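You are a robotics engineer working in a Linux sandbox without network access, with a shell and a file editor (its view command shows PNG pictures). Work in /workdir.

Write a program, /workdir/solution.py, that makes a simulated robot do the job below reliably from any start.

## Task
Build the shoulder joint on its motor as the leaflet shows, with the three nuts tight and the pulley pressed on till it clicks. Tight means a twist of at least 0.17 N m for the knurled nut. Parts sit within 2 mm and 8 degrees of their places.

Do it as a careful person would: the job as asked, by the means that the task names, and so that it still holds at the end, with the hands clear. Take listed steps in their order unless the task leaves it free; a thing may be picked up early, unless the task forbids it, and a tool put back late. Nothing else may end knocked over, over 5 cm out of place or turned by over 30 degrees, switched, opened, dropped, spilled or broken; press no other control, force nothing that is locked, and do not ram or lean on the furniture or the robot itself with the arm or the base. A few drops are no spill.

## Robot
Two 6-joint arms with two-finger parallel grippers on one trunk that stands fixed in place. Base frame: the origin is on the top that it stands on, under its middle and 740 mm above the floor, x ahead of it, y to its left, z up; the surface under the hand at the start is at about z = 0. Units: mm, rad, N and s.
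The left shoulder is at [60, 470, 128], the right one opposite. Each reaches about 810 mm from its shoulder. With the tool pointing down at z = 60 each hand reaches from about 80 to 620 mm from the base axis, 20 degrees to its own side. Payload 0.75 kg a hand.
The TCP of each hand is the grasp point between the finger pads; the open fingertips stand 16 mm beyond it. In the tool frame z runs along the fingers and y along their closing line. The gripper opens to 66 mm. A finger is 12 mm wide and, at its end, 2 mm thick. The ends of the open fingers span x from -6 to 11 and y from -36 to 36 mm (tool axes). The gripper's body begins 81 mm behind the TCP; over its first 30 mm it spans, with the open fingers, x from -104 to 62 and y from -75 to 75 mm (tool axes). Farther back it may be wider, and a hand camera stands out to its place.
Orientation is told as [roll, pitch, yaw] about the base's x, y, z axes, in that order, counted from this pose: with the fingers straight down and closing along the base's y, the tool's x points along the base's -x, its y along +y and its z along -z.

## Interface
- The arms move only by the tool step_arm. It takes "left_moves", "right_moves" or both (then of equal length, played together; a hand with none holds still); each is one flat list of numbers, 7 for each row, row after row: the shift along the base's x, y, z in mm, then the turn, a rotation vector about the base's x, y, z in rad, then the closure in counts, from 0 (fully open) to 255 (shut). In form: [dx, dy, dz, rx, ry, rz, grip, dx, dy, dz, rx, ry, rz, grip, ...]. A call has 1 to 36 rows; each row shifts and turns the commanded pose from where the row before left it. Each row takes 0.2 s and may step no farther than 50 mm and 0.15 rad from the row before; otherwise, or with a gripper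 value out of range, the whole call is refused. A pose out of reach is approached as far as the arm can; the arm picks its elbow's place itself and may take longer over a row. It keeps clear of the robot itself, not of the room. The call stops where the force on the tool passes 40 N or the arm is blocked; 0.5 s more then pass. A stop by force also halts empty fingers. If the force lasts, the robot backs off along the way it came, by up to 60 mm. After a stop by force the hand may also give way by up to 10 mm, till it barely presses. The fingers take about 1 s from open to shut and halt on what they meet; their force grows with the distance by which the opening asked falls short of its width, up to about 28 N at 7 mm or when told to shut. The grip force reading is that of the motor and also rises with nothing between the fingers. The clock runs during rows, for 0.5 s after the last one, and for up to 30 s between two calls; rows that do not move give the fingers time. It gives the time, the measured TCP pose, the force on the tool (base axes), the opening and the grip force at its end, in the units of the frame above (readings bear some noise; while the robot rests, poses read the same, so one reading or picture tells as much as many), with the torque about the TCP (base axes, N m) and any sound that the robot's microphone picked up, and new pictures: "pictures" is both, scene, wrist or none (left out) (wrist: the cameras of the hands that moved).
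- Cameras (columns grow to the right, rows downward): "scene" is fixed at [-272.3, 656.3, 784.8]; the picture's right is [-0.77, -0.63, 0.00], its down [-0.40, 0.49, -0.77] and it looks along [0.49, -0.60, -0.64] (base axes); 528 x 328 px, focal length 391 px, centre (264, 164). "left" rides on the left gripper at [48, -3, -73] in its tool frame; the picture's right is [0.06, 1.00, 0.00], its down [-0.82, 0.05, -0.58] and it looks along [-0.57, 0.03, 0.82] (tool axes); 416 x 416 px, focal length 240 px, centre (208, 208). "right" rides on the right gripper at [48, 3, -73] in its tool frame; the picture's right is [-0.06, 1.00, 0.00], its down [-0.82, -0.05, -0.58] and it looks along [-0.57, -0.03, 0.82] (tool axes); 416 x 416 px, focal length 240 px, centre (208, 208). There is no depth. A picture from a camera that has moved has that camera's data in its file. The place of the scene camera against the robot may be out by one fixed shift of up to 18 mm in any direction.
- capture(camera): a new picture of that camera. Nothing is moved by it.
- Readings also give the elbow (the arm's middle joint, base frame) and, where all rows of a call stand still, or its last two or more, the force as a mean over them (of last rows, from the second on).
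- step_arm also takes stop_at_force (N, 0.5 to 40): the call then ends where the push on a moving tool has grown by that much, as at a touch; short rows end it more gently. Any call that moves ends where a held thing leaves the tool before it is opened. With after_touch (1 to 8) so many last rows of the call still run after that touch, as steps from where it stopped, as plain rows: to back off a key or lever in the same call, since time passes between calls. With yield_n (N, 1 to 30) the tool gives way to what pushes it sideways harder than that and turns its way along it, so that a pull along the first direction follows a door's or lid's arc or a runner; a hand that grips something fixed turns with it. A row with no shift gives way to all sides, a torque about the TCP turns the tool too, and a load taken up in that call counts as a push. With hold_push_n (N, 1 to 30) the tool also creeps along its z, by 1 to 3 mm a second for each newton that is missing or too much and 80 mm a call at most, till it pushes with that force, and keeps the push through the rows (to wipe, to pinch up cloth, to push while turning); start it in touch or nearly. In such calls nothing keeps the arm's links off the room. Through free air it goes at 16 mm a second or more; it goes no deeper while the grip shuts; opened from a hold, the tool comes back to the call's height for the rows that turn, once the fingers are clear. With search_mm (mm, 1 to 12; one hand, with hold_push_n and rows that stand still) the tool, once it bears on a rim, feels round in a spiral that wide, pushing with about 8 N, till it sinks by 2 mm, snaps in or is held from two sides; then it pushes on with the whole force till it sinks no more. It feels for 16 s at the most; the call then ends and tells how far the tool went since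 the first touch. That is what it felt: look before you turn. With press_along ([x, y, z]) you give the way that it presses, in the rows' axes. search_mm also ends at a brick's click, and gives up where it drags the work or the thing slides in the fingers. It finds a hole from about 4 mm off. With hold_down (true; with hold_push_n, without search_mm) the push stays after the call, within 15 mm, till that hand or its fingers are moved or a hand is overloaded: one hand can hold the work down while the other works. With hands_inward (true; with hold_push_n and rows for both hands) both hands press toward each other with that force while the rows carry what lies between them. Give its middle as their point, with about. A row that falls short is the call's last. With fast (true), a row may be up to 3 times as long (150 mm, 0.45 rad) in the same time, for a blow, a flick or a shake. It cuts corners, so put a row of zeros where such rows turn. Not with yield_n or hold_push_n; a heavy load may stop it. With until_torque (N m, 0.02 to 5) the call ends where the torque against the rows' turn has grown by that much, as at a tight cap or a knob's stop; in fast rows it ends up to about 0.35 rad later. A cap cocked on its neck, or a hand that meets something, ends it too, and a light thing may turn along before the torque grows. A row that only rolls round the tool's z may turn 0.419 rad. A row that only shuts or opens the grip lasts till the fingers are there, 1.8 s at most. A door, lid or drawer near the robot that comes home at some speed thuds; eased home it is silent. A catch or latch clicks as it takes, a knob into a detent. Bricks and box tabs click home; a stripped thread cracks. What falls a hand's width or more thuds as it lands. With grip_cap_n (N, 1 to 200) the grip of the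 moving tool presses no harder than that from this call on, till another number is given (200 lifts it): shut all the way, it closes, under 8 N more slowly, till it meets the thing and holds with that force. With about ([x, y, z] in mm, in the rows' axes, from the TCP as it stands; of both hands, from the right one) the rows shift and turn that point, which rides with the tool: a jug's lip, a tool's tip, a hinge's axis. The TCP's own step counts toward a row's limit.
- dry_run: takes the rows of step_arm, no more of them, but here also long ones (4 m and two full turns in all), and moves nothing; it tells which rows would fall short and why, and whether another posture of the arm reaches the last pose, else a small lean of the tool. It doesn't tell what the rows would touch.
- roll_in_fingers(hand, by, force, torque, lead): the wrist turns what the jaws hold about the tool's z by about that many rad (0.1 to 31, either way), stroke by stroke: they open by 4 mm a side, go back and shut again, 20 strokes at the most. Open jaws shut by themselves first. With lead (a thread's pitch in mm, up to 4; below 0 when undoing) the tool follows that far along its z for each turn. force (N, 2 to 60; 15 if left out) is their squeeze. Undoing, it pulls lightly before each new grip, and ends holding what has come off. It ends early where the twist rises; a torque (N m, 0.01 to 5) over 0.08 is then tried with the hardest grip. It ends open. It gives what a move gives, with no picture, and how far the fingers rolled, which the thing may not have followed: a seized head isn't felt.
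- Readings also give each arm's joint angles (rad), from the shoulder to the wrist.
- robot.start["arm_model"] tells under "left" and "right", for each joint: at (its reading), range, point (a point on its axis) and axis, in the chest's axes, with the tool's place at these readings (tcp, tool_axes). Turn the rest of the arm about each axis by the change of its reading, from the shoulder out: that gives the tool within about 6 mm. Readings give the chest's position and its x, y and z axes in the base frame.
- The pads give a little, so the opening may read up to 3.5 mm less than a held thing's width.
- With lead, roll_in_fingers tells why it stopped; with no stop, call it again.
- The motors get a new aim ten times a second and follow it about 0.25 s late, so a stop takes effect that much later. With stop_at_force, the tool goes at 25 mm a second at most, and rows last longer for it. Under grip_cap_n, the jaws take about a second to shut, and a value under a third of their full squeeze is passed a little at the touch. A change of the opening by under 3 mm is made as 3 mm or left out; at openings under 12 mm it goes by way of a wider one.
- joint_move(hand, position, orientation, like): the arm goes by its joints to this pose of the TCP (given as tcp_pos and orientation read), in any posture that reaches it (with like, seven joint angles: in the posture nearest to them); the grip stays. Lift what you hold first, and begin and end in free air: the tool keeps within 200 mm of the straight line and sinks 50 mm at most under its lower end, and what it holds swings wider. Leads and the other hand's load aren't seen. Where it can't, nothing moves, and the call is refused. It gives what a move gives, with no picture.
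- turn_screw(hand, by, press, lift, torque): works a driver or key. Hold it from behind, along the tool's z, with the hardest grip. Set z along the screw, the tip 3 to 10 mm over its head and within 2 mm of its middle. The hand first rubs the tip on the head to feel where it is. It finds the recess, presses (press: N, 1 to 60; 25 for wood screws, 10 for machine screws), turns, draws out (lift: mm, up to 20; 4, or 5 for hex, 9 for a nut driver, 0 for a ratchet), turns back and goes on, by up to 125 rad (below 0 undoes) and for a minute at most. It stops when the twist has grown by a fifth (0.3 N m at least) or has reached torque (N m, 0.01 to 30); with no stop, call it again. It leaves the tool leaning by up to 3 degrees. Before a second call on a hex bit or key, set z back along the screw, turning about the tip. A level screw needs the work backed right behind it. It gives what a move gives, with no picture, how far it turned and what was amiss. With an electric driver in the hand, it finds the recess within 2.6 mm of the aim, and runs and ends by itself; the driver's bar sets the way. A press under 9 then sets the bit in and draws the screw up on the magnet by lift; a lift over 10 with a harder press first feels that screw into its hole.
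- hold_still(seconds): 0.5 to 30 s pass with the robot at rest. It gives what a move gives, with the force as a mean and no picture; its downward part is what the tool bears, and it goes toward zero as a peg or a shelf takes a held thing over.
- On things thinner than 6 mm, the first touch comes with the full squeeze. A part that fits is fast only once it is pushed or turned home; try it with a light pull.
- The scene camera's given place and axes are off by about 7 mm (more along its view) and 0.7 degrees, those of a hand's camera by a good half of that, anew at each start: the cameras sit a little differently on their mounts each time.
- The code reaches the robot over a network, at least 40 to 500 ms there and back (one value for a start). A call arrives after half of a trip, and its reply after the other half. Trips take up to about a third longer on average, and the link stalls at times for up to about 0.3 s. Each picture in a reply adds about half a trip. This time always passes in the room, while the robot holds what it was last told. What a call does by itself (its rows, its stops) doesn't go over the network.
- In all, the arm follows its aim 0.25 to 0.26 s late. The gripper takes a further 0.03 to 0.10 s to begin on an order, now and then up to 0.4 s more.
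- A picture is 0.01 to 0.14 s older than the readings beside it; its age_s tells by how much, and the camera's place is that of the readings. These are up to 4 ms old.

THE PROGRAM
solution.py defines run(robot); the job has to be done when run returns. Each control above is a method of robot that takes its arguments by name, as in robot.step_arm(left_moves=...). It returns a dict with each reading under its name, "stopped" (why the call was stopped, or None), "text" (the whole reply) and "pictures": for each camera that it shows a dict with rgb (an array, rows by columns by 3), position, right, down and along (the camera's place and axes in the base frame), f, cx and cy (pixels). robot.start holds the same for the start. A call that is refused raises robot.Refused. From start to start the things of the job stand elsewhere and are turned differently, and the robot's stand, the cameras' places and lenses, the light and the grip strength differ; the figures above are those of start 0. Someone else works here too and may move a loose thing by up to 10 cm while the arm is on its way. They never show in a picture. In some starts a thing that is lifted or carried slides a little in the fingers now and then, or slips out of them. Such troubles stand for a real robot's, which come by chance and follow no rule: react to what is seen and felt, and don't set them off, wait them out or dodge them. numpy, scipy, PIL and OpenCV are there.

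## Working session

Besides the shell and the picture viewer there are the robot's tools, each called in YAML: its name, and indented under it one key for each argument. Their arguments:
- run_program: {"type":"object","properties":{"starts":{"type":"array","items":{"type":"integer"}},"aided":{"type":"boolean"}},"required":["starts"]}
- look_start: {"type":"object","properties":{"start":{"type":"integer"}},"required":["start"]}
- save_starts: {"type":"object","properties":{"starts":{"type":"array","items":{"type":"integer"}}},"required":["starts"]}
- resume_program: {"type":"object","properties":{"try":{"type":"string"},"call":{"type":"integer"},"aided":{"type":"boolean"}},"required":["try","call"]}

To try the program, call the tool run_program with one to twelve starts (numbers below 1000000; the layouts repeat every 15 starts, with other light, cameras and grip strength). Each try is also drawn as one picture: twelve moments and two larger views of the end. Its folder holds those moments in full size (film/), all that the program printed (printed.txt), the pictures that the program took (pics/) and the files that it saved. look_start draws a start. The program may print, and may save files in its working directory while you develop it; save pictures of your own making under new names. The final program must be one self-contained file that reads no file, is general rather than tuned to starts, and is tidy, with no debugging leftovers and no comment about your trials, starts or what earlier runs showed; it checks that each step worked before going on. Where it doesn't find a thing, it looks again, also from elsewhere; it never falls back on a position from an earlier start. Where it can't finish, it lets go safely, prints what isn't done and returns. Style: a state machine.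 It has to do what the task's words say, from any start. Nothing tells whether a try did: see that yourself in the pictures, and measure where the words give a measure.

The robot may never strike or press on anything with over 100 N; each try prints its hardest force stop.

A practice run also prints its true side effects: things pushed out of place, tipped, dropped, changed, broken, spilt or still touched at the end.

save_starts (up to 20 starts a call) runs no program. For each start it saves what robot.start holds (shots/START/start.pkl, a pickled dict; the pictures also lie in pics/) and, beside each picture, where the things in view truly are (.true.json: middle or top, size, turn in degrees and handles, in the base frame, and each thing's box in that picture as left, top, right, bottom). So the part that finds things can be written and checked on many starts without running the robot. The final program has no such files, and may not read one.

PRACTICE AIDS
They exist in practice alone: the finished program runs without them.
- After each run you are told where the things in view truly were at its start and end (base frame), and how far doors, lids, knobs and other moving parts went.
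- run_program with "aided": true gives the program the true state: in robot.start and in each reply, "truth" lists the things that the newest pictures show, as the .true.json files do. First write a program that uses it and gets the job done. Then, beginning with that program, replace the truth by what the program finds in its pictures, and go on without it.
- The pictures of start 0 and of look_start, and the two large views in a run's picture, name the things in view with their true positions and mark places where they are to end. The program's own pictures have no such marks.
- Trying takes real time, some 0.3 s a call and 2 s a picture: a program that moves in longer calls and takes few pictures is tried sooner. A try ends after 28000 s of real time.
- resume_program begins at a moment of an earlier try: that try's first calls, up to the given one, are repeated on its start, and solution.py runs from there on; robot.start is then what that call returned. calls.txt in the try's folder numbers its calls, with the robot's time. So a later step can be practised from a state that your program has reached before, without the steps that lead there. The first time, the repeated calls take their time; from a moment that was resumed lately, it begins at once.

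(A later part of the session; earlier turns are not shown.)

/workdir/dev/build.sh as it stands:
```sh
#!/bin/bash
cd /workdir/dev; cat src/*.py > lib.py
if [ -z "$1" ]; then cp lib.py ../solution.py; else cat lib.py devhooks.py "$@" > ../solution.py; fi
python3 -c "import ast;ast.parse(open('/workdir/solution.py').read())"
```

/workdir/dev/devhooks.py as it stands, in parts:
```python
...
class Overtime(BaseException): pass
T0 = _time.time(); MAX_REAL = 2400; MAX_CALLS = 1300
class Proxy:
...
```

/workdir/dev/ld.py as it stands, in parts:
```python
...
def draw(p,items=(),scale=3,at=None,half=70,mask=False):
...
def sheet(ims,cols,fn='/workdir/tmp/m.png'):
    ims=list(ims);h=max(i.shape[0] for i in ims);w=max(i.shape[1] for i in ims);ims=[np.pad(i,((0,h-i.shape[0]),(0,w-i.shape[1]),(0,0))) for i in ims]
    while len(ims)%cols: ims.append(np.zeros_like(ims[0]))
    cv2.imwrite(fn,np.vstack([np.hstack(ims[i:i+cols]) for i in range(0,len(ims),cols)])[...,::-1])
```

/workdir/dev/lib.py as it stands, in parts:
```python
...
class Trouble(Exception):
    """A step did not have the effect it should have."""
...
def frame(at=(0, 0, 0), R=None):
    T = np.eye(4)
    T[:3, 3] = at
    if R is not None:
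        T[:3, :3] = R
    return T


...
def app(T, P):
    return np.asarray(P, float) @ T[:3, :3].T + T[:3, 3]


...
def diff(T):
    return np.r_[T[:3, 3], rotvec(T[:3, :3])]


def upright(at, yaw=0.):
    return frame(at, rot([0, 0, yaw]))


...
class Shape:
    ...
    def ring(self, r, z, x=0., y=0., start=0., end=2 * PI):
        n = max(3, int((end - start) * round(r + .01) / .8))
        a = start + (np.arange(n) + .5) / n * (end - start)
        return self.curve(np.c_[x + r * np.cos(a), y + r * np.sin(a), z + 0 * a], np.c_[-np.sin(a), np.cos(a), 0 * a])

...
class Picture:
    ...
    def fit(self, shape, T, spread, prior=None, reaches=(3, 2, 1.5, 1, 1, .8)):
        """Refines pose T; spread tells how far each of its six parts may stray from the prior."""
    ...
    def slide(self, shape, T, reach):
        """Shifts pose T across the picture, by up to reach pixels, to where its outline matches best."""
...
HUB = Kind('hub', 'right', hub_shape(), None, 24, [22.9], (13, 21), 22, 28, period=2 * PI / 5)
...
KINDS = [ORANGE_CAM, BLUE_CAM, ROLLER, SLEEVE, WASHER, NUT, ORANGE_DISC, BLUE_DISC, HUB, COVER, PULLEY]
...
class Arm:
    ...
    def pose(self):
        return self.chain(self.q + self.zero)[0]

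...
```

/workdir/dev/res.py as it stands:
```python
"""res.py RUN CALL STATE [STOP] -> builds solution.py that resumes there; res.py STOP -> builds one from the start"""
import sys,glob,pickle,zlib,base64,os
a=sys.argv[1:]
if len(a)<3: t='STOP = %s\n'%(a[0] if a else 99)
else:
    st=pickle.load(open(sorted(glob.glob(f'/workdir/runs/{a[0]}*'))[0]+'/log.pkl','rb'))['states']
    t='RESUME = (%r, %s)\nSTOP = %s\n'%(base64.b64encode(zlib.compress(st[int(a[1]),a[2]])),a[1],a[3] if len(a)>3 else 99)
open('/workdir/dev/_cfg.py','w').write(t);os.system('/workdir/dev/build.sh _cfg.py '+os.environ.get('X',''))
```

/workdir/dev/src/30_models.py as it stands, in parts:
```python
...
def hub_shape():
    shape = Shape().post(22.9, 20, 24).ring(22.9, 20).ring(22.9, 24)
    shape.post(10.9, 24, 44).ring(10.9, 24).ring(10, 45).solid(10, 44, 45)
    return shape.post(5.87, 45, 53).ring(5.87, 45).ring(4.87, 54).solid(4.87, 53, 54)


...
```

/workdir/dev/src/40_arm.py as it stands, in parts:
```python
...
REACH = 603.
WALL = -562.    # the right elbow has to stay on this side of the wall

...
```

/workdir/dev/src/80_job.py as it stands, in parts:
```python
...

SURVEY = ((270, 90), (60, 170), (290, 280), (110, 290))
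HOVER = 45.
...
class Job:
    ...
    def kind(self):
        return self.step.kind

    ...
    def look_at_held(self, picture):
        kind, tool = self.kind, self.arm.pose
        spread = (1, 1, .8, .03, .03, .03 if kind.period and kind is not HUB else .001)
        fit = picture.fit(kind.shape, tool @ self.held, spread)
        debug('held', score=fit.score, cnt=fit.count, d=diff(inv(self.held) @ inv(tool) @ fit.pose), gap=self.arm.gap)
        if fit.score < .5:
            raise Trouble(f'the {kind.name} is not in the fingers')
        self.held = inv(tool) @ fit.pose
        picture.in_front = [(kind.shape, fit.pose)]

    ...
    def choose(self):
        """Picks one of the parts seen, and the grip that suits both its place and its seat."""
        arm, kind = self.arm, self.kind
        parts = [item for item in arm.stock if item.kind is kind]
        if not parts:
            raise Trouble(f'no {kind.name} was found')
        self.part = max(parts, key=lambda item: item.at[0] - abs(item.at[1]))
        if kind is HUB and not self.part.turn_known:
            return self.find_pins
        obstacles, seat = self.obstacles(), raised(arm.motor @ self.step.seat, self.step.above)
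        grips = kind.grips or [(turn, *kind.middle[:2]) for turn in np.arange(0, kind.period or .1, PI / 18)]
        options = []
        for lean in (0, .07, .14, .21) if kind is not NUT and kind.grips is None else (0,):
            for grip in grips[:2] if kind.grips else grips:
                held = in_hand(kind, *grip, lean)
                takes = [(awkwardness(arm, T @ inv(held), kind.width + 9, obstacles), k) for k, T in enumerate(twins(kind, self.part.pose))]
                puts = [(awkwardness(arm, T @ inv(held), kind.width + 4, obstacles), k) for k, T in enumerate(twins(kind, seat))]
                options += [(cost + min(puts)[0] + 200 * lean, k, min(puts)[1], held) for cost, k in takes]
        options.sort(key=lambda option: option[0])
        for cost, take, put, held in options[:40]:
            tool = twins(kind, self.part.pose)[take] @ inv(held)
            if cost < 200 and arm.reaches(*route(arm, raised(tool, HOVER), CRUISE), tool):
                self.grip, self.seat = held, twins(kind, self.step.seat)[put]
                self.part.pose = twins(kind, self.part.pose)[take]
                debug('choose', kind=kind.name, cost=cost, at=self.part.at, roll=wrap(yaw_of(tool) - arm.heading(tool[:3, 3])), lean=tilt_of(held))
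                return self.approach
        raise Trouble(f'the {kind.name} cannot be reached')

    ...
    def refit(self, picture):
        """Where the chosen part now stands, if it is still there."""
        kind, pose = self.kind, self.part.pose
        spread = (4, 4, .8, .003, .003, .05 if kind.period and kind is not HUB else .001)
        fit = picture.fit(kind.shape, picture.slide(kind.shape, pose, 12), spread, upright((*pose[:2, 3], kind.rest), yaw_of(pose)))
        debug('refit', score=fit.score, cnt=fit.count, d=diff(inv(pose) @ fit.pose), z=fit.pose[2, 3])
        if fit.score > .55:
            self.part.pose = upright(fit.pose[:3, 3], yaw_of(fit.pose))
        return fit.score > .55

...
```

View /workdir/start0/pics/000_scene.png

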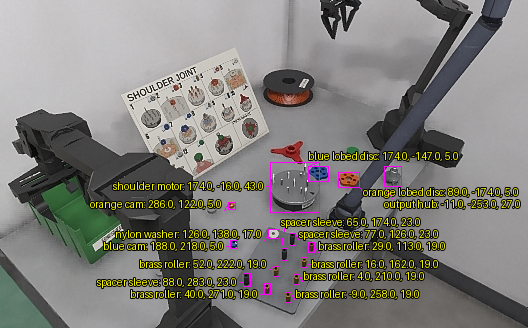

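```bash
cd /workdir; ls runs shots tmp tmp/keep; ls runs/018*; cat dev/ld.py dev/pf.py; df -h /workdir | tail -1
```

```text
runs:
002_start1
003_start0
004_start0
005_start0
005_start4
005_start8
006_start1
006_start4
006_start8
007_start0
007_start4
007_start8
008_start8
009_start8
010_start8
011_start0
011_start7
012_start0
013_start0
014_start0
015_start0
016_start0
017_start0
018_start11
018_start2
018_start9

shots:
0
1
10
11
12
13
14
2
3
4
5
6
7
8
9

tmp:
all.png
fit5.pkl
fit6.pkl
keep
m.png
m1.png
m2.png
m3.png
s0.png

tmp/keep:
000_left.json
000_left.png
000_right.json
000_right.png
000_scene.json
000_scene.png
004_right.json
004_right.png
007_right.json
007_right.png
009_right.json
009_right.png
010_right.json
010_right.png
012_right.json
012_right.png
013_right.json
013_right.png
015_right.json
015_right.png
016_right.json
016_right.png
018_right.json
018_right.png
019_right.json
019_right.png
021_right.json
021_right.png
023_right.json
023_right.png
025_right.json
025_right.png
028_right.json
028_right.png
031_right.json
031_right.png
033_right.json
033_right.png
035_right.json
035_right.png
037_right.json
037_right.png
039_right.json
039_right.png
042_right.json
042_right.png
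045_right.json
045_right.png
047_right.json
047_right.png
048_right.json
048_right.png
050_right.json
050_right.png
052_right.json
052_right.png
055_right.json
055_right.png
057_right.json
057_right.png
runs/018_start11:
calls.txt
film
film.png
log.pkl
pics
printed.txt
solution.py
trace.txt

runs/018_start2:
calls.txt
film
film.png
printed.txt
solution.py

runs/018_start9:
calls.txt
film
film.png
log.pkl
pics
printed.txt
solution.py
trace.txt
from lib import *
import pickle,glob,json,time
from PIL import Image
np.set_printoptions(precision=2,suppress=True,linewidth=220)
class Run:
    def __init__(s,name):
        s.dir=sorted(glob.glob(f'/workdir/runs/{name}*'))[0];d=pickle.load(open(s.dir+'/log.pkl','rb'));s.log,s.notes=d['log'],d['notes']
        fs=sorted(glob.glob(s.dir+'/pics/*.png'),key=lambda f:int(f.split('/')[-1].split('_')[0]));s.file={}
        for h in('left','right','scene'):
            ns=[l['n'] for l in s.log if h in l['pics']];f=[x for x in fs if x.endswith(h+'.png')]
            if ns: s.file.update({(n,h):x for n,x in zip(ns,f[len(f)-len(ns):])})
    def tags(s,tag,**k): return [n for n in s.notes if n['tag']==tag and all(n.get(a)==b for a,b in k.items())]
    def pic(s,n,masked=True):
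        note=[x for x in s.tags('pic') if x['n']==n][-1]
        p=Picture(dict(rgb=np.array(Image.open(s.file[n,note['hand']]).convert('RGB')),f=note['f'],cx=208,cy=208),note['pose']);p.note=note;p.n=n
        p.tool=note['pose']@inv(note['mount'])
        for side in(-1,1)*masked: p.hide(app(p.tool,np.vstack([finger_corners(note['gap'],side,h) for h in(0,74)])))
        return p
def draw(p,items=(),scale=3,at=None,half=70,mask=False):
    im=np.clip(p.image,0,255).astype(np.uint8)
    if mask: im=np.where(p.hidden[...,None]>0,im//2+np.array([0,0,90],np.uint8),im)
    im=cv2.resize(im,None,fx=scale,fy=scale,interpolation=cv2.INTER_CUBIC)
    for shape,T in items:
        P,uv,n=p.outline(shape,T)
        if len(P)==0: continue
        d,w=p.nearest_edges(uv,n,.8);w=w*np.exp(-(d/.85)**2)
        for q,k in zip(uv,w): im[tuple(np.round((q+.5)*scale-.5).astype(int)[::-1])]=(255*(1-k),255*k,0)
    if at is not None:
        u,v=np.round(p.project(np.array(at,float))*scale).astype(int);h=int(half*scale);im=np.pad(im,((h,h),(h,h),(0,0)));u=int(np.clip(u,0,416*scale));v=int(np.clip(v,0,416*scale));im=im[v:v+2*h,u:u+2*h]
    im=np.ascontiguousarray(im[::-1,::-1]);cv2.putText(im,str(getattr(p,'n','')),(3,14),0,.5,(255,255,0));return im
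def sheet(ims,cols,fn='/workdir/tmp/m.png'):
    ims=list(ims);h=max(i.shape[0] for i in ims);w=max(i.shape[1] for i in ims);ims=[np.pad(i,((0,h-i.shape[0]),(0,w-i.shape[1]),(0,0))) for i in ims]
    while len(ims)%cols: ims.append(np.zeros_like(ims[0]))
    cv2.imwrite(fn,np.vstack([np.hstack(ims[i:i+cols]) for i in range(0,len(ims),cols)])[...,::-1])
from ld import *
def pfit(make,par,groups,prior={},iters=10,zs=1.,show=None,start=4):
    """groups: list of (pictures, pose). Fits shape parameters, one pose a group and a small camera error a picture."""
    keys=list(par);v=np.array([par[k] for k in keys],float);v0=v.copy();K=len(keys)
    poses=[T for _,T in groups];z0=[T[2,3] for T in poses];views=[(g,p) for g,(ps,_) in enumerate(groups) for p in ps];cam=np.zeros((len(views),6))
    for it in range(iters):
        N=K+6*len(groups)+6*len(views);H=np.zeros((N,N));b=np.zeros(N);sc=[]
        for i,k in enumerate(keys): w=1/prior.get(k,3)**2;H[i,i]+=w;b[i]-=w*(v[i]-v0[i])
        for g,T in enumerate(poses):
            sl=slice(K+6*g,K+6*g+6);W=np.diag(1/np.array([20,20,zs,.004,.004,1])**2);H[sl,sl]+=W;b[sl]-=W@diff(inv(upright((*T[:2,3],z0[g]),yaw_of(T)))@T)
        S=make(**dict(zip(keys,v)));Sd=[make(**dict(zip(keys,v+1e-4*e))) for e in np.eye(K)];reach=max(.8,start*.7**it)
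        for k,(g,p) in enumerate(views):
            T=poses[g]@bump(cam[k]);P,uv,n=p.outline(S,T);sg=slice(K+6*g,K+6*g+6);sv=slice(K+6*len(groups)+6*k,K+6*len(groups)+6*k+6)
            W=np.diag(1/np.array([.3,.3,.2,.002,.002,.002])**2);H[sv,sv]+=W;b[sv]-=W@cam[k]
            if len(P)<10: continue
            eye=app(inv(T),p.pose[:3,3]);A0=S.all_edges(eye)[0]
            from scipy.spatial import cKDTree
            j=cKDTree(A0).query(P)[1];d,w=p.nearest_edges(uv,n,reach);sc.append((w*np.exp(-(d/.85)**2)).mean());w=w/(1+(d/(.6*reach))**2)**2
            L=p.leverage(T,P,n);A=np.zeros((len(P),N));A[:,sg]=L;A[:,sv]=L
            for i in range(K):
                A1=Sd[i].all_edges(eye)[0]
                if len(A1)==len(A0): A[:,i]=(L[:,:3]*(A1-A0)[j]).sum(1)/1e-4
            H+=A.T@(A*w[:,None]);b+=A.T@(w*d)
        x=np.linalg.solve(H,b);v+=x[:K];poses=[T@bump(x[K+6*g:K+6*g+6]) for g,T in enumerate(poses)];cam+=x[K+6*len(groups):].reshape(-1,6)
    sd=np.sqrt(np.diag(np.linalg.inv(H)))
    print(', '.join('%s=%.2f(%.2f)'%t for t in zip(keys,v,sd)),'| dz',np.array([T[2,3] for T in poses])-z0,'yaw',np.degrees([yaw_of(T) for T in poses]),'scores',np.array(sc))
    return S,[(p,poses[g]@bump(cam[k])) for k,(g,p) in enumerate(views)]
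def locate(ps,shape,at,yaws,reach=60):
    best=Fit(None)
    for yaw in yaws:
        T=upright(at,yaw);T=ps[0].slide(shape,T,reach);c=ps[0].pose[:3,3];T[:3,3]=c+(T[:3,3]-c)*(at[2]-c[2])/(T[2,3]-c[2])
        f=ps[0].fit(shape,T,(5,5,1,.003,.003,.3));best=max(best,f,key=lambda f:f.score)
    T=best.pose;T[2,3]=at[2];return T
def groups(runs,name,shape,yaws,z):
    G=[]
    for R in runs:
        C=[n for n in R.tags('close') if name in n['name']]
        if C: ps=[R.pic(n['n']) for n in C];G.append((ps,locate(ps,shape,np.r_[C[0]['at'][:2],z],yaws)))
    return G
def tube(r,h,bore,ch=0): return Shape().post(r,0,h-ch).ring(r,0).ring(r,h-ch).ring(bore,h)
def cam(e,r,h,bore,flat,m0,m1,mw,mz):
    a=np.arccos(flat/bore);w=bore*np.sin(a)
    s=Shape().post(r,0,h,e).ring(r,0,e).ring(r,h,e).ring(bore,h,start=-PI/2+a,end=1.5*PI-a)
    s.line((-w,-flat,h),(-mw-.3,-flat,h),2).line((w,-flat,h),(mw+.3,-flat,h),2)
    return s.line((-mw,-m0,h+mz),(-mw,-m1,h+mz),10).line((mw,-m0,h+mz),(mw,-m1,h+mz),10).line((-mw,-m1,h+mz),(mw,-m1,h+mz),3)
def lobes(R,rr,e,n=220):
    t=np.arange(n)*2*PI/n;c=R*np.exp(1j*t)-e*np.exp(6j*t);d=1j*(R*np.exp(1j*t)-6*e*np.exp(6j*t));d/=abs(d);c=c+1j*d*rr
    return np.c_[c.real,c.imag,0*t],np.c_[d.real,d.imag,0*t]
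def disc(rr,e,h,bore,rh,hr,ha):
    P,D=lobes(35,rr,e);s=Shape().curve(P+[0,0,h],D).ring(bore,h)
    for k in range(5): x,y,_=polar(rh,ha+k*2*PI/5);s.ring(hr,h,x,y)
    return s
def hub(rf,z0,z1,rs,z2,rt,z3,c2,c3,rp,pr,pz):
    s=Shape().post(rf,z0,z1).ring(rf,z0).ring(rf,z1).post(rs,z1,z2-c2).ring(rs,z1).ring(rs-c2,z2).post(rt,z2,z3-c3).ring(rt,z2).ring(rt-c3,z3)
    for k in range(5): x,y,_=polar(rp,k*2*PI/5);s.post(pr,pz,z0,x,y).ring(pr,pz,x,y)
    return s
/dev/vda        252G  1.9G   80G   3% /
```

```bash
cd /workdir/tmp/keep; python3 -c "
import cv2,glob,numpy as np
fs=sorted(glob.glob('0*_right.png'))
fs=[f for f in fs if int(f[:3])>=21][:12]
ims=[cv2.putText(np.ascontiguousarray(cv2.imread(f)[::-1,::-1]),f[:3],(3,14),0,.5,(0,255,255)) for f in fs]
cv2.imwrite('../m.png',np.vstack([np.hstack(ims[i:i+4]) for i in range(0,12,4)]))
"; cat /workdir/runs/018_start9/trace.txt | head -30; cat /workdir/runs/018_start11/trace.txt | head -30
```

```text
0 START hub t=0
2 NEXT_PART hub t=4.4
14 SURVEY hub t=40.6
  18 stock items=[('blue disc', 24, -276), ('cover', 221, -188), ('pulley', 156, -355), ('orange disc', 6, -126), ('blue cam', 278, 106)]
18 CHOOSE hub t=61.3
Traceback (most recent call last):
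  File "solution.py", line 1261, in run
    state = job.advance(state) if hasattr(job, 'advance') else state()
                                                               ~~~~~^^
  File "solution.py", line 1022, in choose
    raise Trouble(f'no {kind.name} was found')
<run_path>.Trouble: no hub was found

0 START hub t=0
2 NEXT_PART hub t=3.3
13 SURVEY hub t=32.9
    17 step_arm says: the right upper arm leant on something, up to 45 N | stopped in row 11 (right hand): the arm was blocked (upper arm on something outside); the commanded pose is now the measured one
Traceback (most recent call last):
  File "solution.py", line 1261, in run
    state = job.advance(state) if hasattr(job, 'advance') else state()
                                                               ~~~~~^^
  File "solution.py", line 1012, in survey
    self.travel(arm.viewpoint(at, 310, 0, .12, -110))
    ~~~~~~~~~~~^^^^^^^^^^^^^^^^^^^^^^^^^^^^^^^^^^^^^^
  File "solution.py", line 959, in travel
    self.arm.move(*route(self.arm, goal, CRUISE + hang), look=look)
    ~~~~~~~~~~~~~^^^^^^^^^^^^^^^^^^^^^^^^^^^^^^^^^^^^^^^^^^^^^^^^^^
  File "solution.py", line 665, in move
    self.send(aims + aims[-1:], look, **options)
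    ~~~~~~~~~^^^^^^^^^^^^^^^^^^^^^^^^^^^^^^^^^^^
  File "solution.py", line 630, in send
    raise Trouble(f"the {self.hand} arm stopped short ({self.reply['stopped'] or 'out of reach'})")
<run_path>.Trouble: the right arm stopped short (stopped in row 11 (right hand): the arm was blocked (upper arm on something outside); the commanded pose is now the measured one)
```

View /workdir/tmp/m.png

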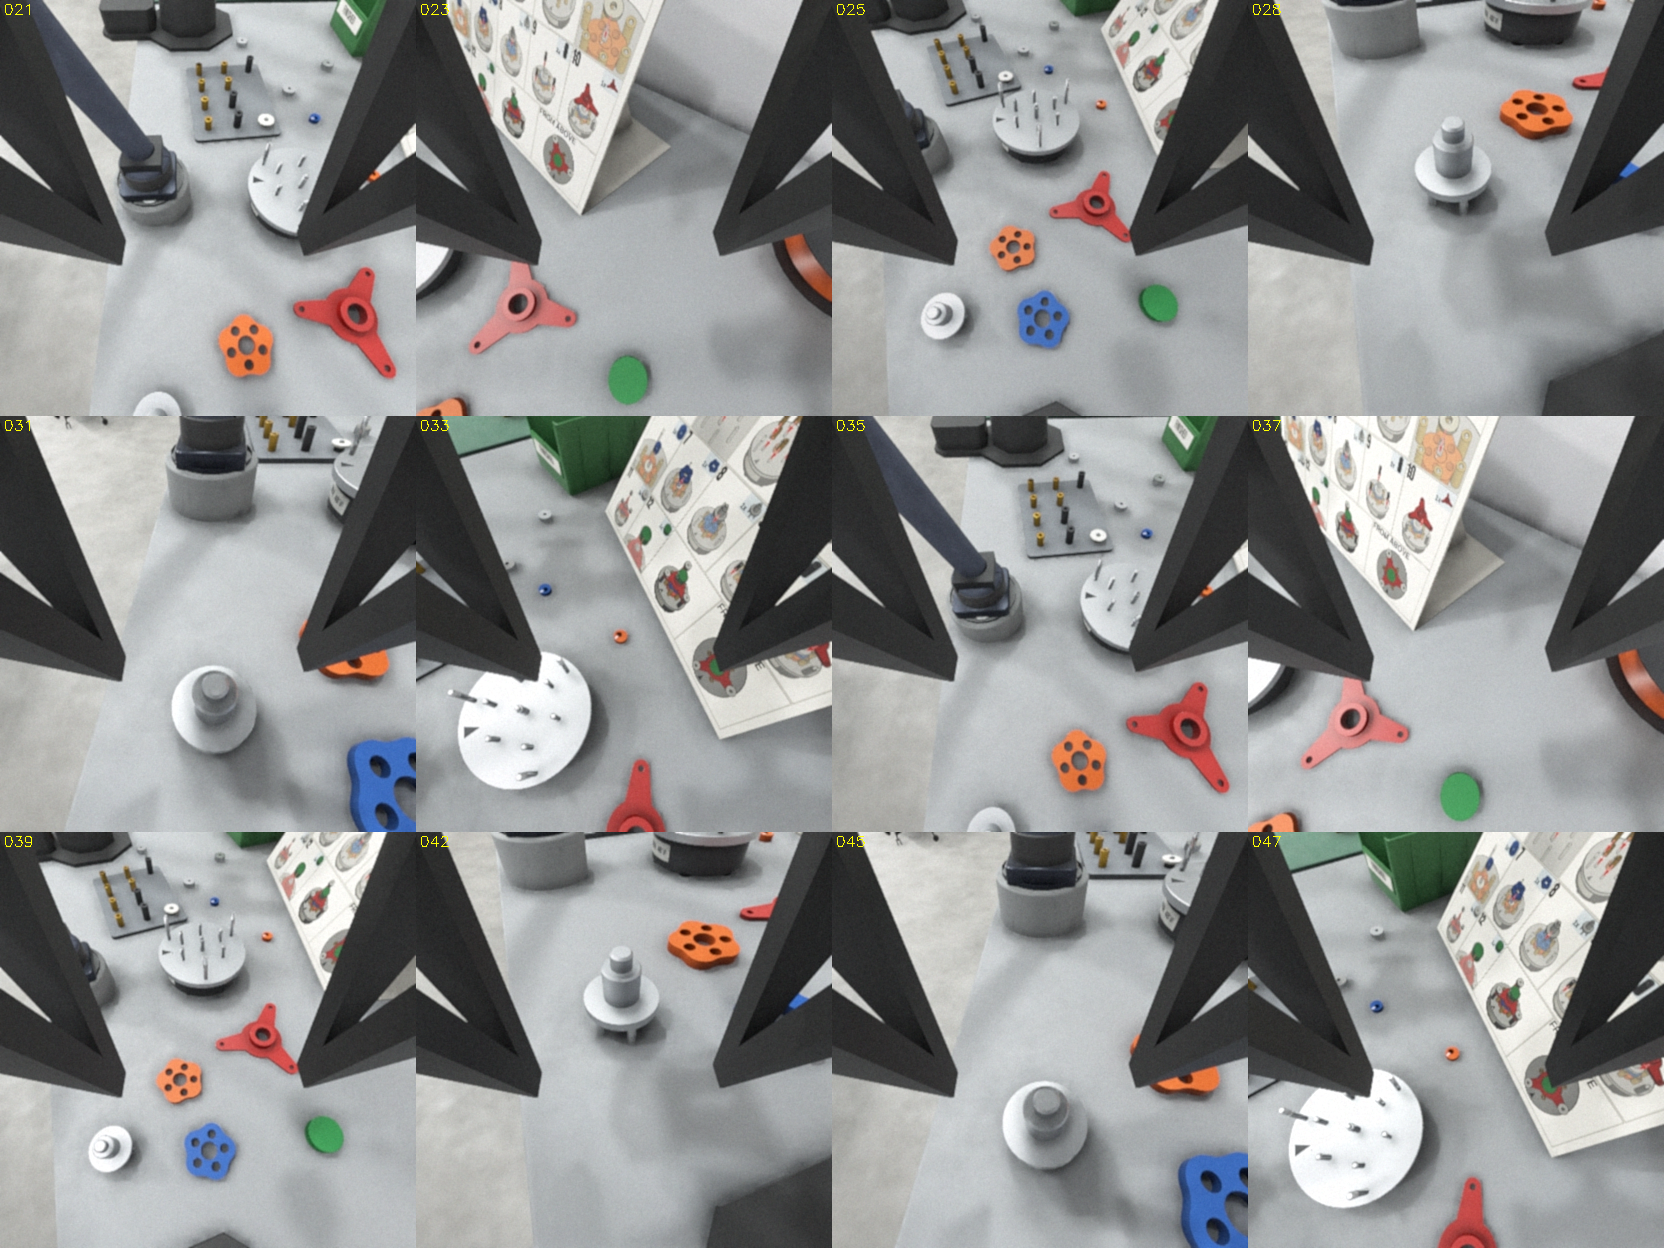

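```bash
cd /workdir/dev; ./build.sh; cat > h1.py <<'E'
from ld import *
def load(f):
    j=json.load(open(f+'.json'));R=Rotation.from_matrix(np.transpose([j['right'],j['down'],j['along']])).as_matrix()
    return Picture(dict(rgb=np.array(Image.open(f+'.png').convert('RGB')),f=j['f'],cx=208,cy=208),frame(j['position'],R))
ims=[]
for n,(u,v) in (('031',(214,295)),('045',(212,293))):
    p=load('/workdir/tmp/keep/%s_right'%n);u,v=415-u,415-v
    d=p.pose[:3,:3]@np.r_[(np.array([u,v])-p.centre)/p.f,1];at=p.pose[:3,3]+d*(24-p.pose[2,3])/d[2]
    T=upright((*at[:2],0));f=p.fit(HUB.shape,p.slide(HUB.shape,T,12),(6,6,10,.08,.08,.001),reaches=(5,4,3,2,1.5,1,1,.8));print(n,p.noise,f.score,f.count,diff(f.pose))
    ims.append(draw(p,[(HUB.shape,f.pose)],5,app(f.pose,(0,0,24)),65))
    for dx,dy in((50,0),(-50,0),(0,50),(40,40),(0,-40)):
        T2=frame((dx,dy,0))@f.pose
        print('   empty',[round(p.fit(k.shape,p.slide(k.shape,T2,12),(4,4,.8,.003,.003,.001),T2).score,2) for k in KINDS])
sheet(ims,2)
E
python3 h1.py; cp lib.py /tmp/lib_ok.py
```

```text
031 1.8711891 0.518286104130879 441 [  15.81 -256.17    8.21    0.01   -0.01    0.  ]
   empty [0.02, 0.02, 0.02, 0.02, 0.03, 0.03, 0.03, 0.03, 0.05, 0.05, 0.07]
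   empty [0.03, 0.04, 0.06, 0.06, 0.04, 0.04, 0.06, 0.06, 0.06, 0.05, 0.08]
   empty [0.09, 0.1, 0.04, 0.05, 0.07, 0.1, 0.04, 0.04, 0.05, 0.05, 0.09]
   empty [0.06, 0.06, 0.06, 0.1, 0.06, 0.06, 0.05, 0.06, 0.05, 0.06, 0.08]
   empty [0.04, 0.03, 0.03, 0.02, 0.07, 0.07, 0.05, 0.05, 0.04, 0.05, 0.07]
045 1.8775864 0.506018096916887 442 [  16.   -256.05    8.09    0.01   -0.01   -0.  ]
   empty [0.03, 0.03, 0.02, 0.02, 0.05, 0.04, 0.04, 0.05, 0.06, 0.04, 0.02]
   empty [0.01, 0.04, 0.04, 0.06, 0.03, 0.04, 0.05, 0.05, 0.06, 0.06, 0.08]
   empty [0.08, 0.09, 0.04, 0.06, 0.09, 0.08, 0.04, 0.04, 0.04, 0.05, 0.08]
   empty [0.06, 0.05, 0.07, 0.07, 0.07, 0.06, 0.04, 0.05, 0.05, 0.07, 0.07]
   empty [0.04, 0.04, 0.03, 0.02, 0.06, 0.05, 0.05, 0.05, 0.04, 0.05, 0.06]
```

View /workdir/tmp/m.png

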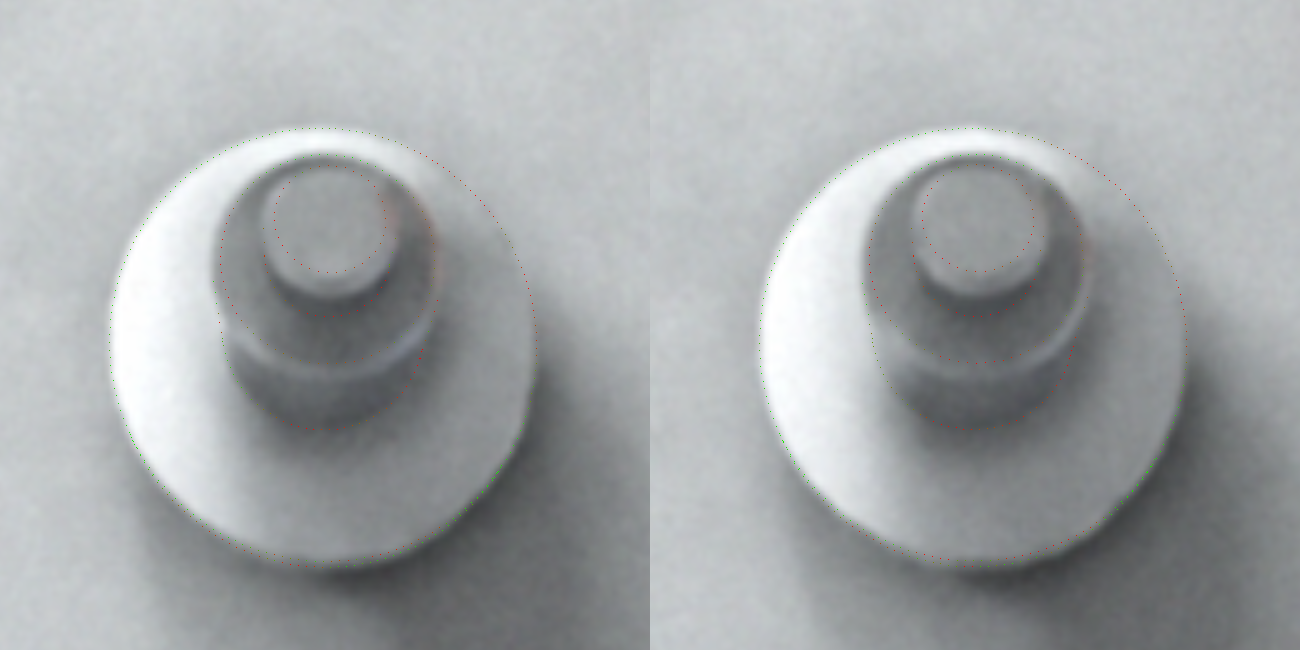

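```bash
cd /workdir/dev; python3 - <<'E'
import re
def sub(f,a,b,n=1):
    s=open(f).read();assert a in s,(f,a);open(f,'w').write(s.replace(a,b) if n==0 else s.replace(a,b,n))
sub('src/40_arm.py','WALL = -562.','WALL = -515.')
sub('src/30_models.py',""".ring(10.9, 24).ring(10, 45)""",""".ring(10.9, 24).ring(10.9, 44)""")
sub('src/30_models.py',""".ring(5.87, 45).ring(4.87, 54)""",""".ring(5.87, 45).ring(5.87, 53)""")
sub('src/80_job.py','SURVEY = ((270, 90), (60, 170), (290, 280), (110, 290))','SURVEY = ((270, 90), (60, 170), (110, 290), (290, 250), (260, 380))')
sub('src/80_job.py','fit.score > .55:\n            self.part.pose','fit.score > .35:\n            self.part.pose')
sub('src/80_job.py','return fit.score > .55','return fit.score > .35')
sub('src/80_job.py','if fit.score < .5:\n            raise Trouble(f\'the {kind.name} is not in','if fit.score < .35:\n            raise Trouble(f\'the {kind.name} is not in')
sub('src/80_job.py','(0, .07, .14, .21)','(0, .07, .14, .21, .3)')
sub('devhooks.py','MAX_REAL = 2400','MAX_REAL = 1500')
E
X=x3.py python3 res.py
```

```text
(no output)
```

run_program:
  starts: [0,2,4,7,9,11]
  aided: true

```text
start 0: the program ran to its end; ended at 122 s after 49 calls; force stops 0; side effects: joint hub is still touched; picture: runs/019_start0/film.png
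truly, at the start (base frame, mm): shoulder motor middle [174.0, -16.0, 43.0], turned -85.0 degrees; brass roller middle [-9.0, 258.0, 19.0], turned -76.0 degrees; brass roller middle [4.0, 210.0, 19.0], turned -76.0 degrees; brass roller middle [16.0, 162.0, 19.0], turned -76.0 degrees; brass roller middle [29.0, 113.0, 19.0], turned -76.0 degrees; brass roller middle [40.0, 271.0, 19.0], turned -76.0 degrees; brass roller middle [52.0, 222.0, 19.0], turned -76.0 degrees; spacer sleeve middle [65.0, 174.0, 23.0], turned -76.0 degrees; spacer sleeve middle [77.0, 126.0, 23.0], turned -76.0 degrees; spacer sleeve middle [88.0, 283.0, 23.0], turned -76.0 degrees; nylon washer middle [126.0, 138.0, 17.0], turned -76.0 degrees; orange cam middle [286.0, 122.0, 5.0], turned -99.0 degrees; orange lobed disc middle [89.0, -174.0, 5.0], turned -96.0 degrees; blue cam middle [188.0, 218.0, 5.0], turned -83.0 degrees; blue lobed disc middle [174.0, -147.0, 5.0], turned -102.0 degrees; output hub middle [-11.0, -253.0, 27.0], turned -86.0 degrees
truly, at the end (base frame, mm): shoulder motor middle [174.0, -16.0, 43.0], turned -85.0 degrees; brass roller middle [-9.0, 258.0, 19.0], turned -76.0 degrees; brass roller middle [4.0, 210.0, 19.0], turned -76.0 degrees; brass roller middle [16.0, 162.0, 19.0], turned -76.0 degrees; brass roller middle [29.0, 113.0, 19.0], turned -76.0 degrees; brass roller middle [40.0, 271.0, 19.0], turned -76.0 degrees; brass roller middle [52.0, 222.0, 19.0], turned -76.0 degrees; spacer sleeve middle [65.0, 174.0, 23.0], turned -76.0 degrees; spacer sleeve middle [77.0, 126.0, 23.0], turned -76.0 degrees; spacer sleeve middle [88.0, 283.0, 23.0], turned -76.0 degrees; nylon washer middle [126.0, 138.0, 17.0], turned -76.0 degrees; orange cam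 middle [286.0, 122.0, 5.0], turned -99.0 degrees; orange lobed disc middle [89.0, -174.0, 5.0], turned -96.0 degrees; blue cam middle [188.0, 218.0, 5.0], turned -83.0 degrees; blue lobed disc middle [174.0, -147.0, 5.0], turned -102.0 degrees; output hub middle [174.0, -16.0, 74.0], turned -82.0 degrees
EXC Trouble('the hub does not go on')
done 0 real 180

start 2: the program ran to its end; ended at 129 s after 52 calls; force stops 0; side effects: joint hub is still touched; picture: runs/019_start2/film.png
truly, at the start (base frame, mm): shoulder motor middle [195.0, -22.0, 43.0], turned -103.0 degrees; brass roller middle [76.0, 276.0, 19.0], turned -87.0 degrees; brass roller middle [79.0, 226.0, 19.0], turned -87.0 degrees; brass roller middle [82.0, 176.0, 19.0], turned -87.0 degrees; brass roller middle [85.0, 126.0, 19.0], turned -87.0 degrees; brass roller middle [126.0, 279.0, 19.0], turned -87.0 degrees; brass roller middle [129.0, 229.0, 19.0], turned -87.0 degrees; spacer sleeve middle [132.0, 179.0, 23.0], turned -87.0 degrees; spacer sleeve middle [135.0, 129.0, 23.0], turned -87.0 degrees; spacer sleeve middle [176.0, 282.0, 23.0], turned -87.0 degrees; nylon washer middle [184.0, 132.0, 17.0], turned -87.0 degrees; orange cam middle [335.0, 15.0, 5.0], turned -75.0 degrees; orange lobed disc middle [105.0, -198.0, 5.0], turned -90.0 degrees; blue cam middle [278.0, 145.0, 5.0], turned -88.0 degrees; blue lobed disc middle [113.0, -293.0, 5.0], turned -83.0 degrees; output hub middle [12.0, -255.0, 27.0], turned -88.0 degrees
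truly, at the end (base frame, mm): shoulder motor middle [195.0, -22.0, 43.0], turned -103.0 degrees; brass roller middle [76.0, 276.0, 19.0], turned -87.0 degrees; brass roller middle [79.0, 226.0, 19.0], turned -87.0 degrees; brass roller middle [82.0, 176.0, 19.0], turned -87.0 degrees; brass roller middle [85.0, 126.0, 19.0], turned -87.0 degrees; brass roller middle [126.0, 279.0, 19.0], turned -87.0 degrees; brass roller middle [129.0, 229.0, 19.0], turned -87.0 degrees; spacer sleeve middle [132.0, 179.0, 23.0], turned -87.0 degrees; spacer sleeve middle [135.0, 129.0, 23.0], turned -87.0 degrees; spacer sleeve middle [176.0, 282.0, 23.0], turned -87.0 degrees; nylon washer middle [184.0, 132.0, 17.0], turned -87.0 degrees; orange cam middle [335.0, 15.0, 5.0], turned -75.0 degrees; orange lobed disc middle [105.0, -198.0, 5.0], turned -90.0 degrees; blue cam middle [278.0, 145.0, 5.0], turned -88.0 degrees; blue lobed disc middle [113.0, -293.0, 5.0], turned -83.0 degrees; output hub middle [196.0, -21.0, 74.0], turned -102.0 degrees
EXC Trouble('the hub does not go on')
done 0 real 172

start 4: the program ran to its end; ended at 331 s after 163 calls; force stops 0; side effects: joint sleeve2 is still touched; picture: runs/019_start4/film.png
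truly, at the start (base frame, mm): shoulder motor middle [143.0, 10.0, 43.0], turned -85.0 degrees; brass roller middle [18.0, 288.0, 19.0], turned -68.0 degrees; brass roller middle [37.0, 242.0, 19.0], turned -68.0 degrees; brass roller middle [56.0, 195.0, 19.0], turned -68.0 degrees; brass roller middle [75.0, 149.0, 19.0], turned -68.0 degrees; brass roller middle [65.0, 307.0, 19.0], turned -68.0 degrees; brass roller middle [84.0, 261.0, 19.0], turned -68.0 degrees; spacer sleeve middle [103.0, 214.0, 23.0], turned -68.0 degrees; spacer sleeve middle [122.0, 168.0, 23.0], turned -68.0 degrees; spacer sleeve middle [111.0, 326.0, 23.0], turned -68.0 degrees; nylon washer middle [168.0, 187.0, 17.0], turned -68.0 degrees; orange cam middle [230.0, 125.0, 5.0], turned -123.0 degrees; orange lobed disc middle [7.0, -92.0, 5.0], turned -96.0 degrees; blue cam middle [237.0, 208.0, 5.0], turned -88.0 degrees; blue lobed disc middle [50.0, -260.0, 5.0], turned -90.0 degrees; output hub middle [108.0, -333.0, 27.0], turned -81.0 degrees
truly, at the end (base frame, mm): shoulder motor middle [143.0, 10.0, 43.0], turned -85.0 degrees; brass roller middle [18.0, 289.0, 19.0], turned -67.0 degrees; brass roller middle [37.0, 242.0, 19.0], turned -67.0 degrees; brass roller middle [56.0, 196.0, 19.0], turned -67.0 degrees; brass roller middle [76.0, 150.0, 19.0], turned -67.0 degrees; brass roller middle [64.0, 308.0, 19.0], turned -67.0 degrees; brass roller middle [83.0, 262.0, 19.0], turned -67.0 degrees; spacer sleeve middle [191.0, 43.0, 59.0], turned -53.0 degrees; spacer sleeve middle [148.0, -48.0, 59.0], turned -63.0 degrees; spacer sleeve middle [91.0, 35.0, 62.0], turned -5.0 degrees; nylon washer middle [168.0, 188.0, 17.0], turned -67.0 degrees; orange lobed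 disc middle [7.0, -92.0, 5.0], turned -96.0 degrees; blue cam middle [237.0, 208.0, 5.0], turned -88.0 degrees; blue lobed disc middle [50.0, -260.0, 5.0], turned -90.0 degrees; output hub middle [143.0, 11.0, 74.0], turned -86.0 degrees; three-armed cover middle [219.0, -199.0, 9.0], turned -70.0 degrees
EXC Trouble('the sleeve does not go on')
done 3 real 493

start 7: the program ran to its end; ended at 885 s after 245 calls; force stops 0; side effects: joint nut2 is still touched; picture: runs/019_start7/film.png
truly, at the start (base frame, mm): shoulder motor middle [188.0, 17.0, 43.0], turned -83.0 degrees; brass roller middle [28.0, 312.0, 19.0], turned -96.0 degrees; brass roller middle [23.0, 263.0, 19.0], turned -96.0 degrees; brass roller middle [18.0, 213.0, 19.0], turned -96.0 degrees; brass roller middle [12.0, 163.0, 19.0], turned -96.0 degrees; brass roller middle [78.0, 307.0, 19.0], turned -96.0 degrees; brass roller middle [73.0, 257.0, 19.0], turned -96.0 degrees; spacer sleeve middle [67.0, 208.0, 23.0], turned -96.0 degrees; spacer sleeve middle [62.0, 158.0, 23.0], turned -96.0 degrees; spacer sleeve middle [128.0, 302.0, 23.0], turned -96.0 degrees; nylon washer middle [112.0, 153.0, 17.0], turned -96.0 degrees; orange cam middle [321.0, 118.0, 5.0], turned -89.0 degrees; orange lobed disc middle [126.0, -114.0, 5.0], turned -99.0 degrees; blue cam middle [364.0, 61.0, 5.0], turned -70.0 degrees; blue lobed disc middle [112.0, -273.0, 5.0], turned -102.0 degrees; three-armed cover middle [325.0, -167.0, 9.0], turned -70.0 degrees
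truly, at the end (base frame, mm): shoulder motor middle [188.0, 17.0, 43.0], turned -83.0 degrees; brass roller middle [28.0, 313.0, 19.0], turned -96.0 degrees; brass roller middle [23.0, 264.0, 19.0], turned -96.0 degrees; brass roller middle [18.0, 214.0, 19.0], turned -96.0 degrees; brass roller middle [13.0, 164.0, 19.0], turned -96.0 degrees; brass roller middle [77.0, 308.0, 19.0], turned -96.0 degrees; brass roller middle [72.0, 259.0, 19.0], turned -96.0 degrees; spacer sleeve middle [233.0, 52.0, 59.0], turned -68.0 degrees; nylon washer middle [112.0, 154.0, 17.0], turned -96.0 degrees; orange cam middle [321.0, 118.0, 5.0], turned -89.0 degrees; orange lobed disc middle [126.0, -114.0, 5.0], turned -99.0 degrees; blue cam middle [364.0, 61.0, 5.0], turned -70.0 degrees; blue lobed disc middle [112.0, -273.0, 5.0], turned -102.0 degrees; output hub middle [187.0, 17.0, 74.0], turned -154.0 degrees; three-armed cover middle [189.0, 2.0, 82.0], turned -83.0 degrees; knurled nut middle [234.0, 52.0, 90.0], turned 120.0 degrees
EXC Trouble('the nut is not in the fingers')
done 7 real 1434

start 9: the program ran to its end; ended at 153 s after 58 calls; force stops 0; side effects: joint hub is still touched; picture: runs/019_start9/film.png
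truly, at the start (base frame, mm): shoulder motor middle [200.0, -16.0, 43.0], turned -70.0 degrees; brass roller middle [29.0, 295.0, 19.0], turned -101.0 degrees; brass roller middle [19.0, 246.0, 19.0], turned -101.0 degrees; brass roller middle [9.0, 197.0, 19.0], turned -101.0 degrees; brass roller middle [-1.0, 148.0, 19.0], turned -101.0 degrees; brass roller middle [78.0, 286.0, 19.0], turned -101.0 degrees; brass roller middle [68.0, 237.0, 19.0], turned -101.0 degrees; spacer sleeve middle [58.0, 188.0, 23.0], turned -101.0 degrees; spacer sleeve middle [48.0, 139.0, 23.0], turned -101.0 degrees; spacer sleeve middle [127.0, 276.0, 23.0], turned -101.0 degrees; nylon washer middle [97.0, 129.0, 17.0], turned -101.0 degrees; orange cam middle [208.0, 101.0, 5.0], turned -66.0 degrees; orange lobed disc middle [9.0, -124.0, 5.0], turned -109.0 degrees; blue cam middle [279.0, 106.0, 5.0], turned -57.0 degrees; blue lobed disc middle [27.0, -278.0, 5.0], turned -76.0 degrees; output hub middle [231.0, -378.0, 27.0], turned -108.0 degrees
truly, at the end (base frame, mm): shoulder motor middle [200.0, -16.0, 43.0], turned -70.0 degrees; brass roller middle [29.0, 295.0, 19.0], turned -101.0 degrees; brass roller middle [19.0, 246.0, 19.0], turned -101.0 degrees; brass roller middle [9.0, 197.0, 19.0], turned -101.0 degrees; brass roller middle [-1.0, 148.0, 19.0], turned -101.0 degrees; brass roller middle [78.0, 286.0, 19.0], turned -101.0 degrees; brass roller middle [68.0, 237.0, 19.0], turned -101.0 degrees; spacer sleeve middle [58.0, 188.0, 23.0], turned -101.0 degrees; spacer sleeve middle [48.0, 139.0, 23.0], turned -101.0 degrees; spacer sleeve middle [127.0, 276.0, 23.0], turned -101.0 degrees; nylon washer middle [97.0, 129.0, 17.0], turned -101.0 degrees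; orange cam middle [208.0, 101.0, 5.0], turned -66.0 degrees; orange lobed disc middle [9.0, -124.0, 5.0], turned -109.0 degrees; blue cam middle [279.0, 106.0, 5.0], turned -57.0 degrees; blue lobed disc middle [27.0, -278.0, 5.0], turned -76.0 degrees; output hub middle [200.0, -15.0, 74.0], turned -68.0 degrees
EXC Trouble('the hub does not go on')
done 0 real 214

start 11: the program ran to its end; ended at 430 s after 182 calls; force stops 0; side effects: joint cover is still touched; picture: runs/019_start11/film.png
truly, at the start (base frame, mm): shoulder motor middle [203.0, 61.0, 43.0], turned -83.0 degrees; brass roller middle [65.0, 341.0, 19.0], turned -88.0 degrees; brass roller middle [67.0, 291.0, 19.0], turned -88.0 degrees; brass roller middle [69.0, 241.0, 19.0], turned -88.0 degrees; brass roller middle [72.0, 191.0, 19.0], turned -88.0 degrees; brass roller middle [115.0, 343.0, 19.0], turned -88.0 degrees; brass roller middle [117.0, 293.0, 19.0], turned -88.0 degrees; spacer sleeve middle [119.0, 244.0, 23.0], turned -88.0 degrees; spacer sleeve middle [122.0, 194.0, 23.0], turned -88.0 degrees; spacer sleeve middle [165.0, 346.0, 23.0], turned -88.0 degrees; nylon washer middle [171.0, 196.0, 17.0], turned -88.0 degrees; orange cam middle [267.0, 166.0, 5.0], turned -90.0 degrees; orange lobed disc middle [78.0, -91.0, 5.0], turned -68.0 degrees; blue cam middle [346.0, 147.0, 5.0], turned -108.0 degrees; blue lobed disc middle [44.0, -214.0, 5.0], turned -49.0 degrees; output hub middle [132.0, -319.0, 27.0], turned -85.0 degrees
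truly, at the end (base frame, mm): shoulder motor middle [203.0, 61.0, 43.0], turned -83.0 degrees; brass roller middle [65.0, 341.0, 19.0], turned -88.0 degrees; brass roller middle [67.0, 291.0, 19.0], turned -88.0 degrees; brass roller middle [69.0, 241.0, 19.0], turned -88.0 degrees; brass roller middle [72.0, 192.0, 19.0], turned -88.0 degrees; brass roller middle [115.0, 344.0, 19.0], turned -88.0 degrees; brass roller middle [117.0, 294.0, 19.0], turned -88.0 degrees; spacer sleeve middle [249.0, 96.0, 59.0], turned -78.0 degrees; spacer sleeve middle [210.0, 3.0, 59.0], turned -78.0 degrees; spacer sleeve middle [150.0, 84.0, 59.0], turned -98.0 degrees; nylon washer middle [172.0, 196.0, 17.0], turned -88.0 degrees; orange cam middle [267.0, 166.0, 5.0], turned -90.0 degrees; orange lobed disc middle [78.0, -91.0, 5.0], turned -68.0 degrees; blue cam middle [346.0, 147.0, 5.0], turned -108.0 degrees; blue lobed disc middle [44.0, -214.0, 5.0], turned -49.0 degrees; output hub middle [204.0, 61.0, 74.0], turned -158.0 degrees
EXC Trouble('the cover does not go on')
done 4 real 638
```

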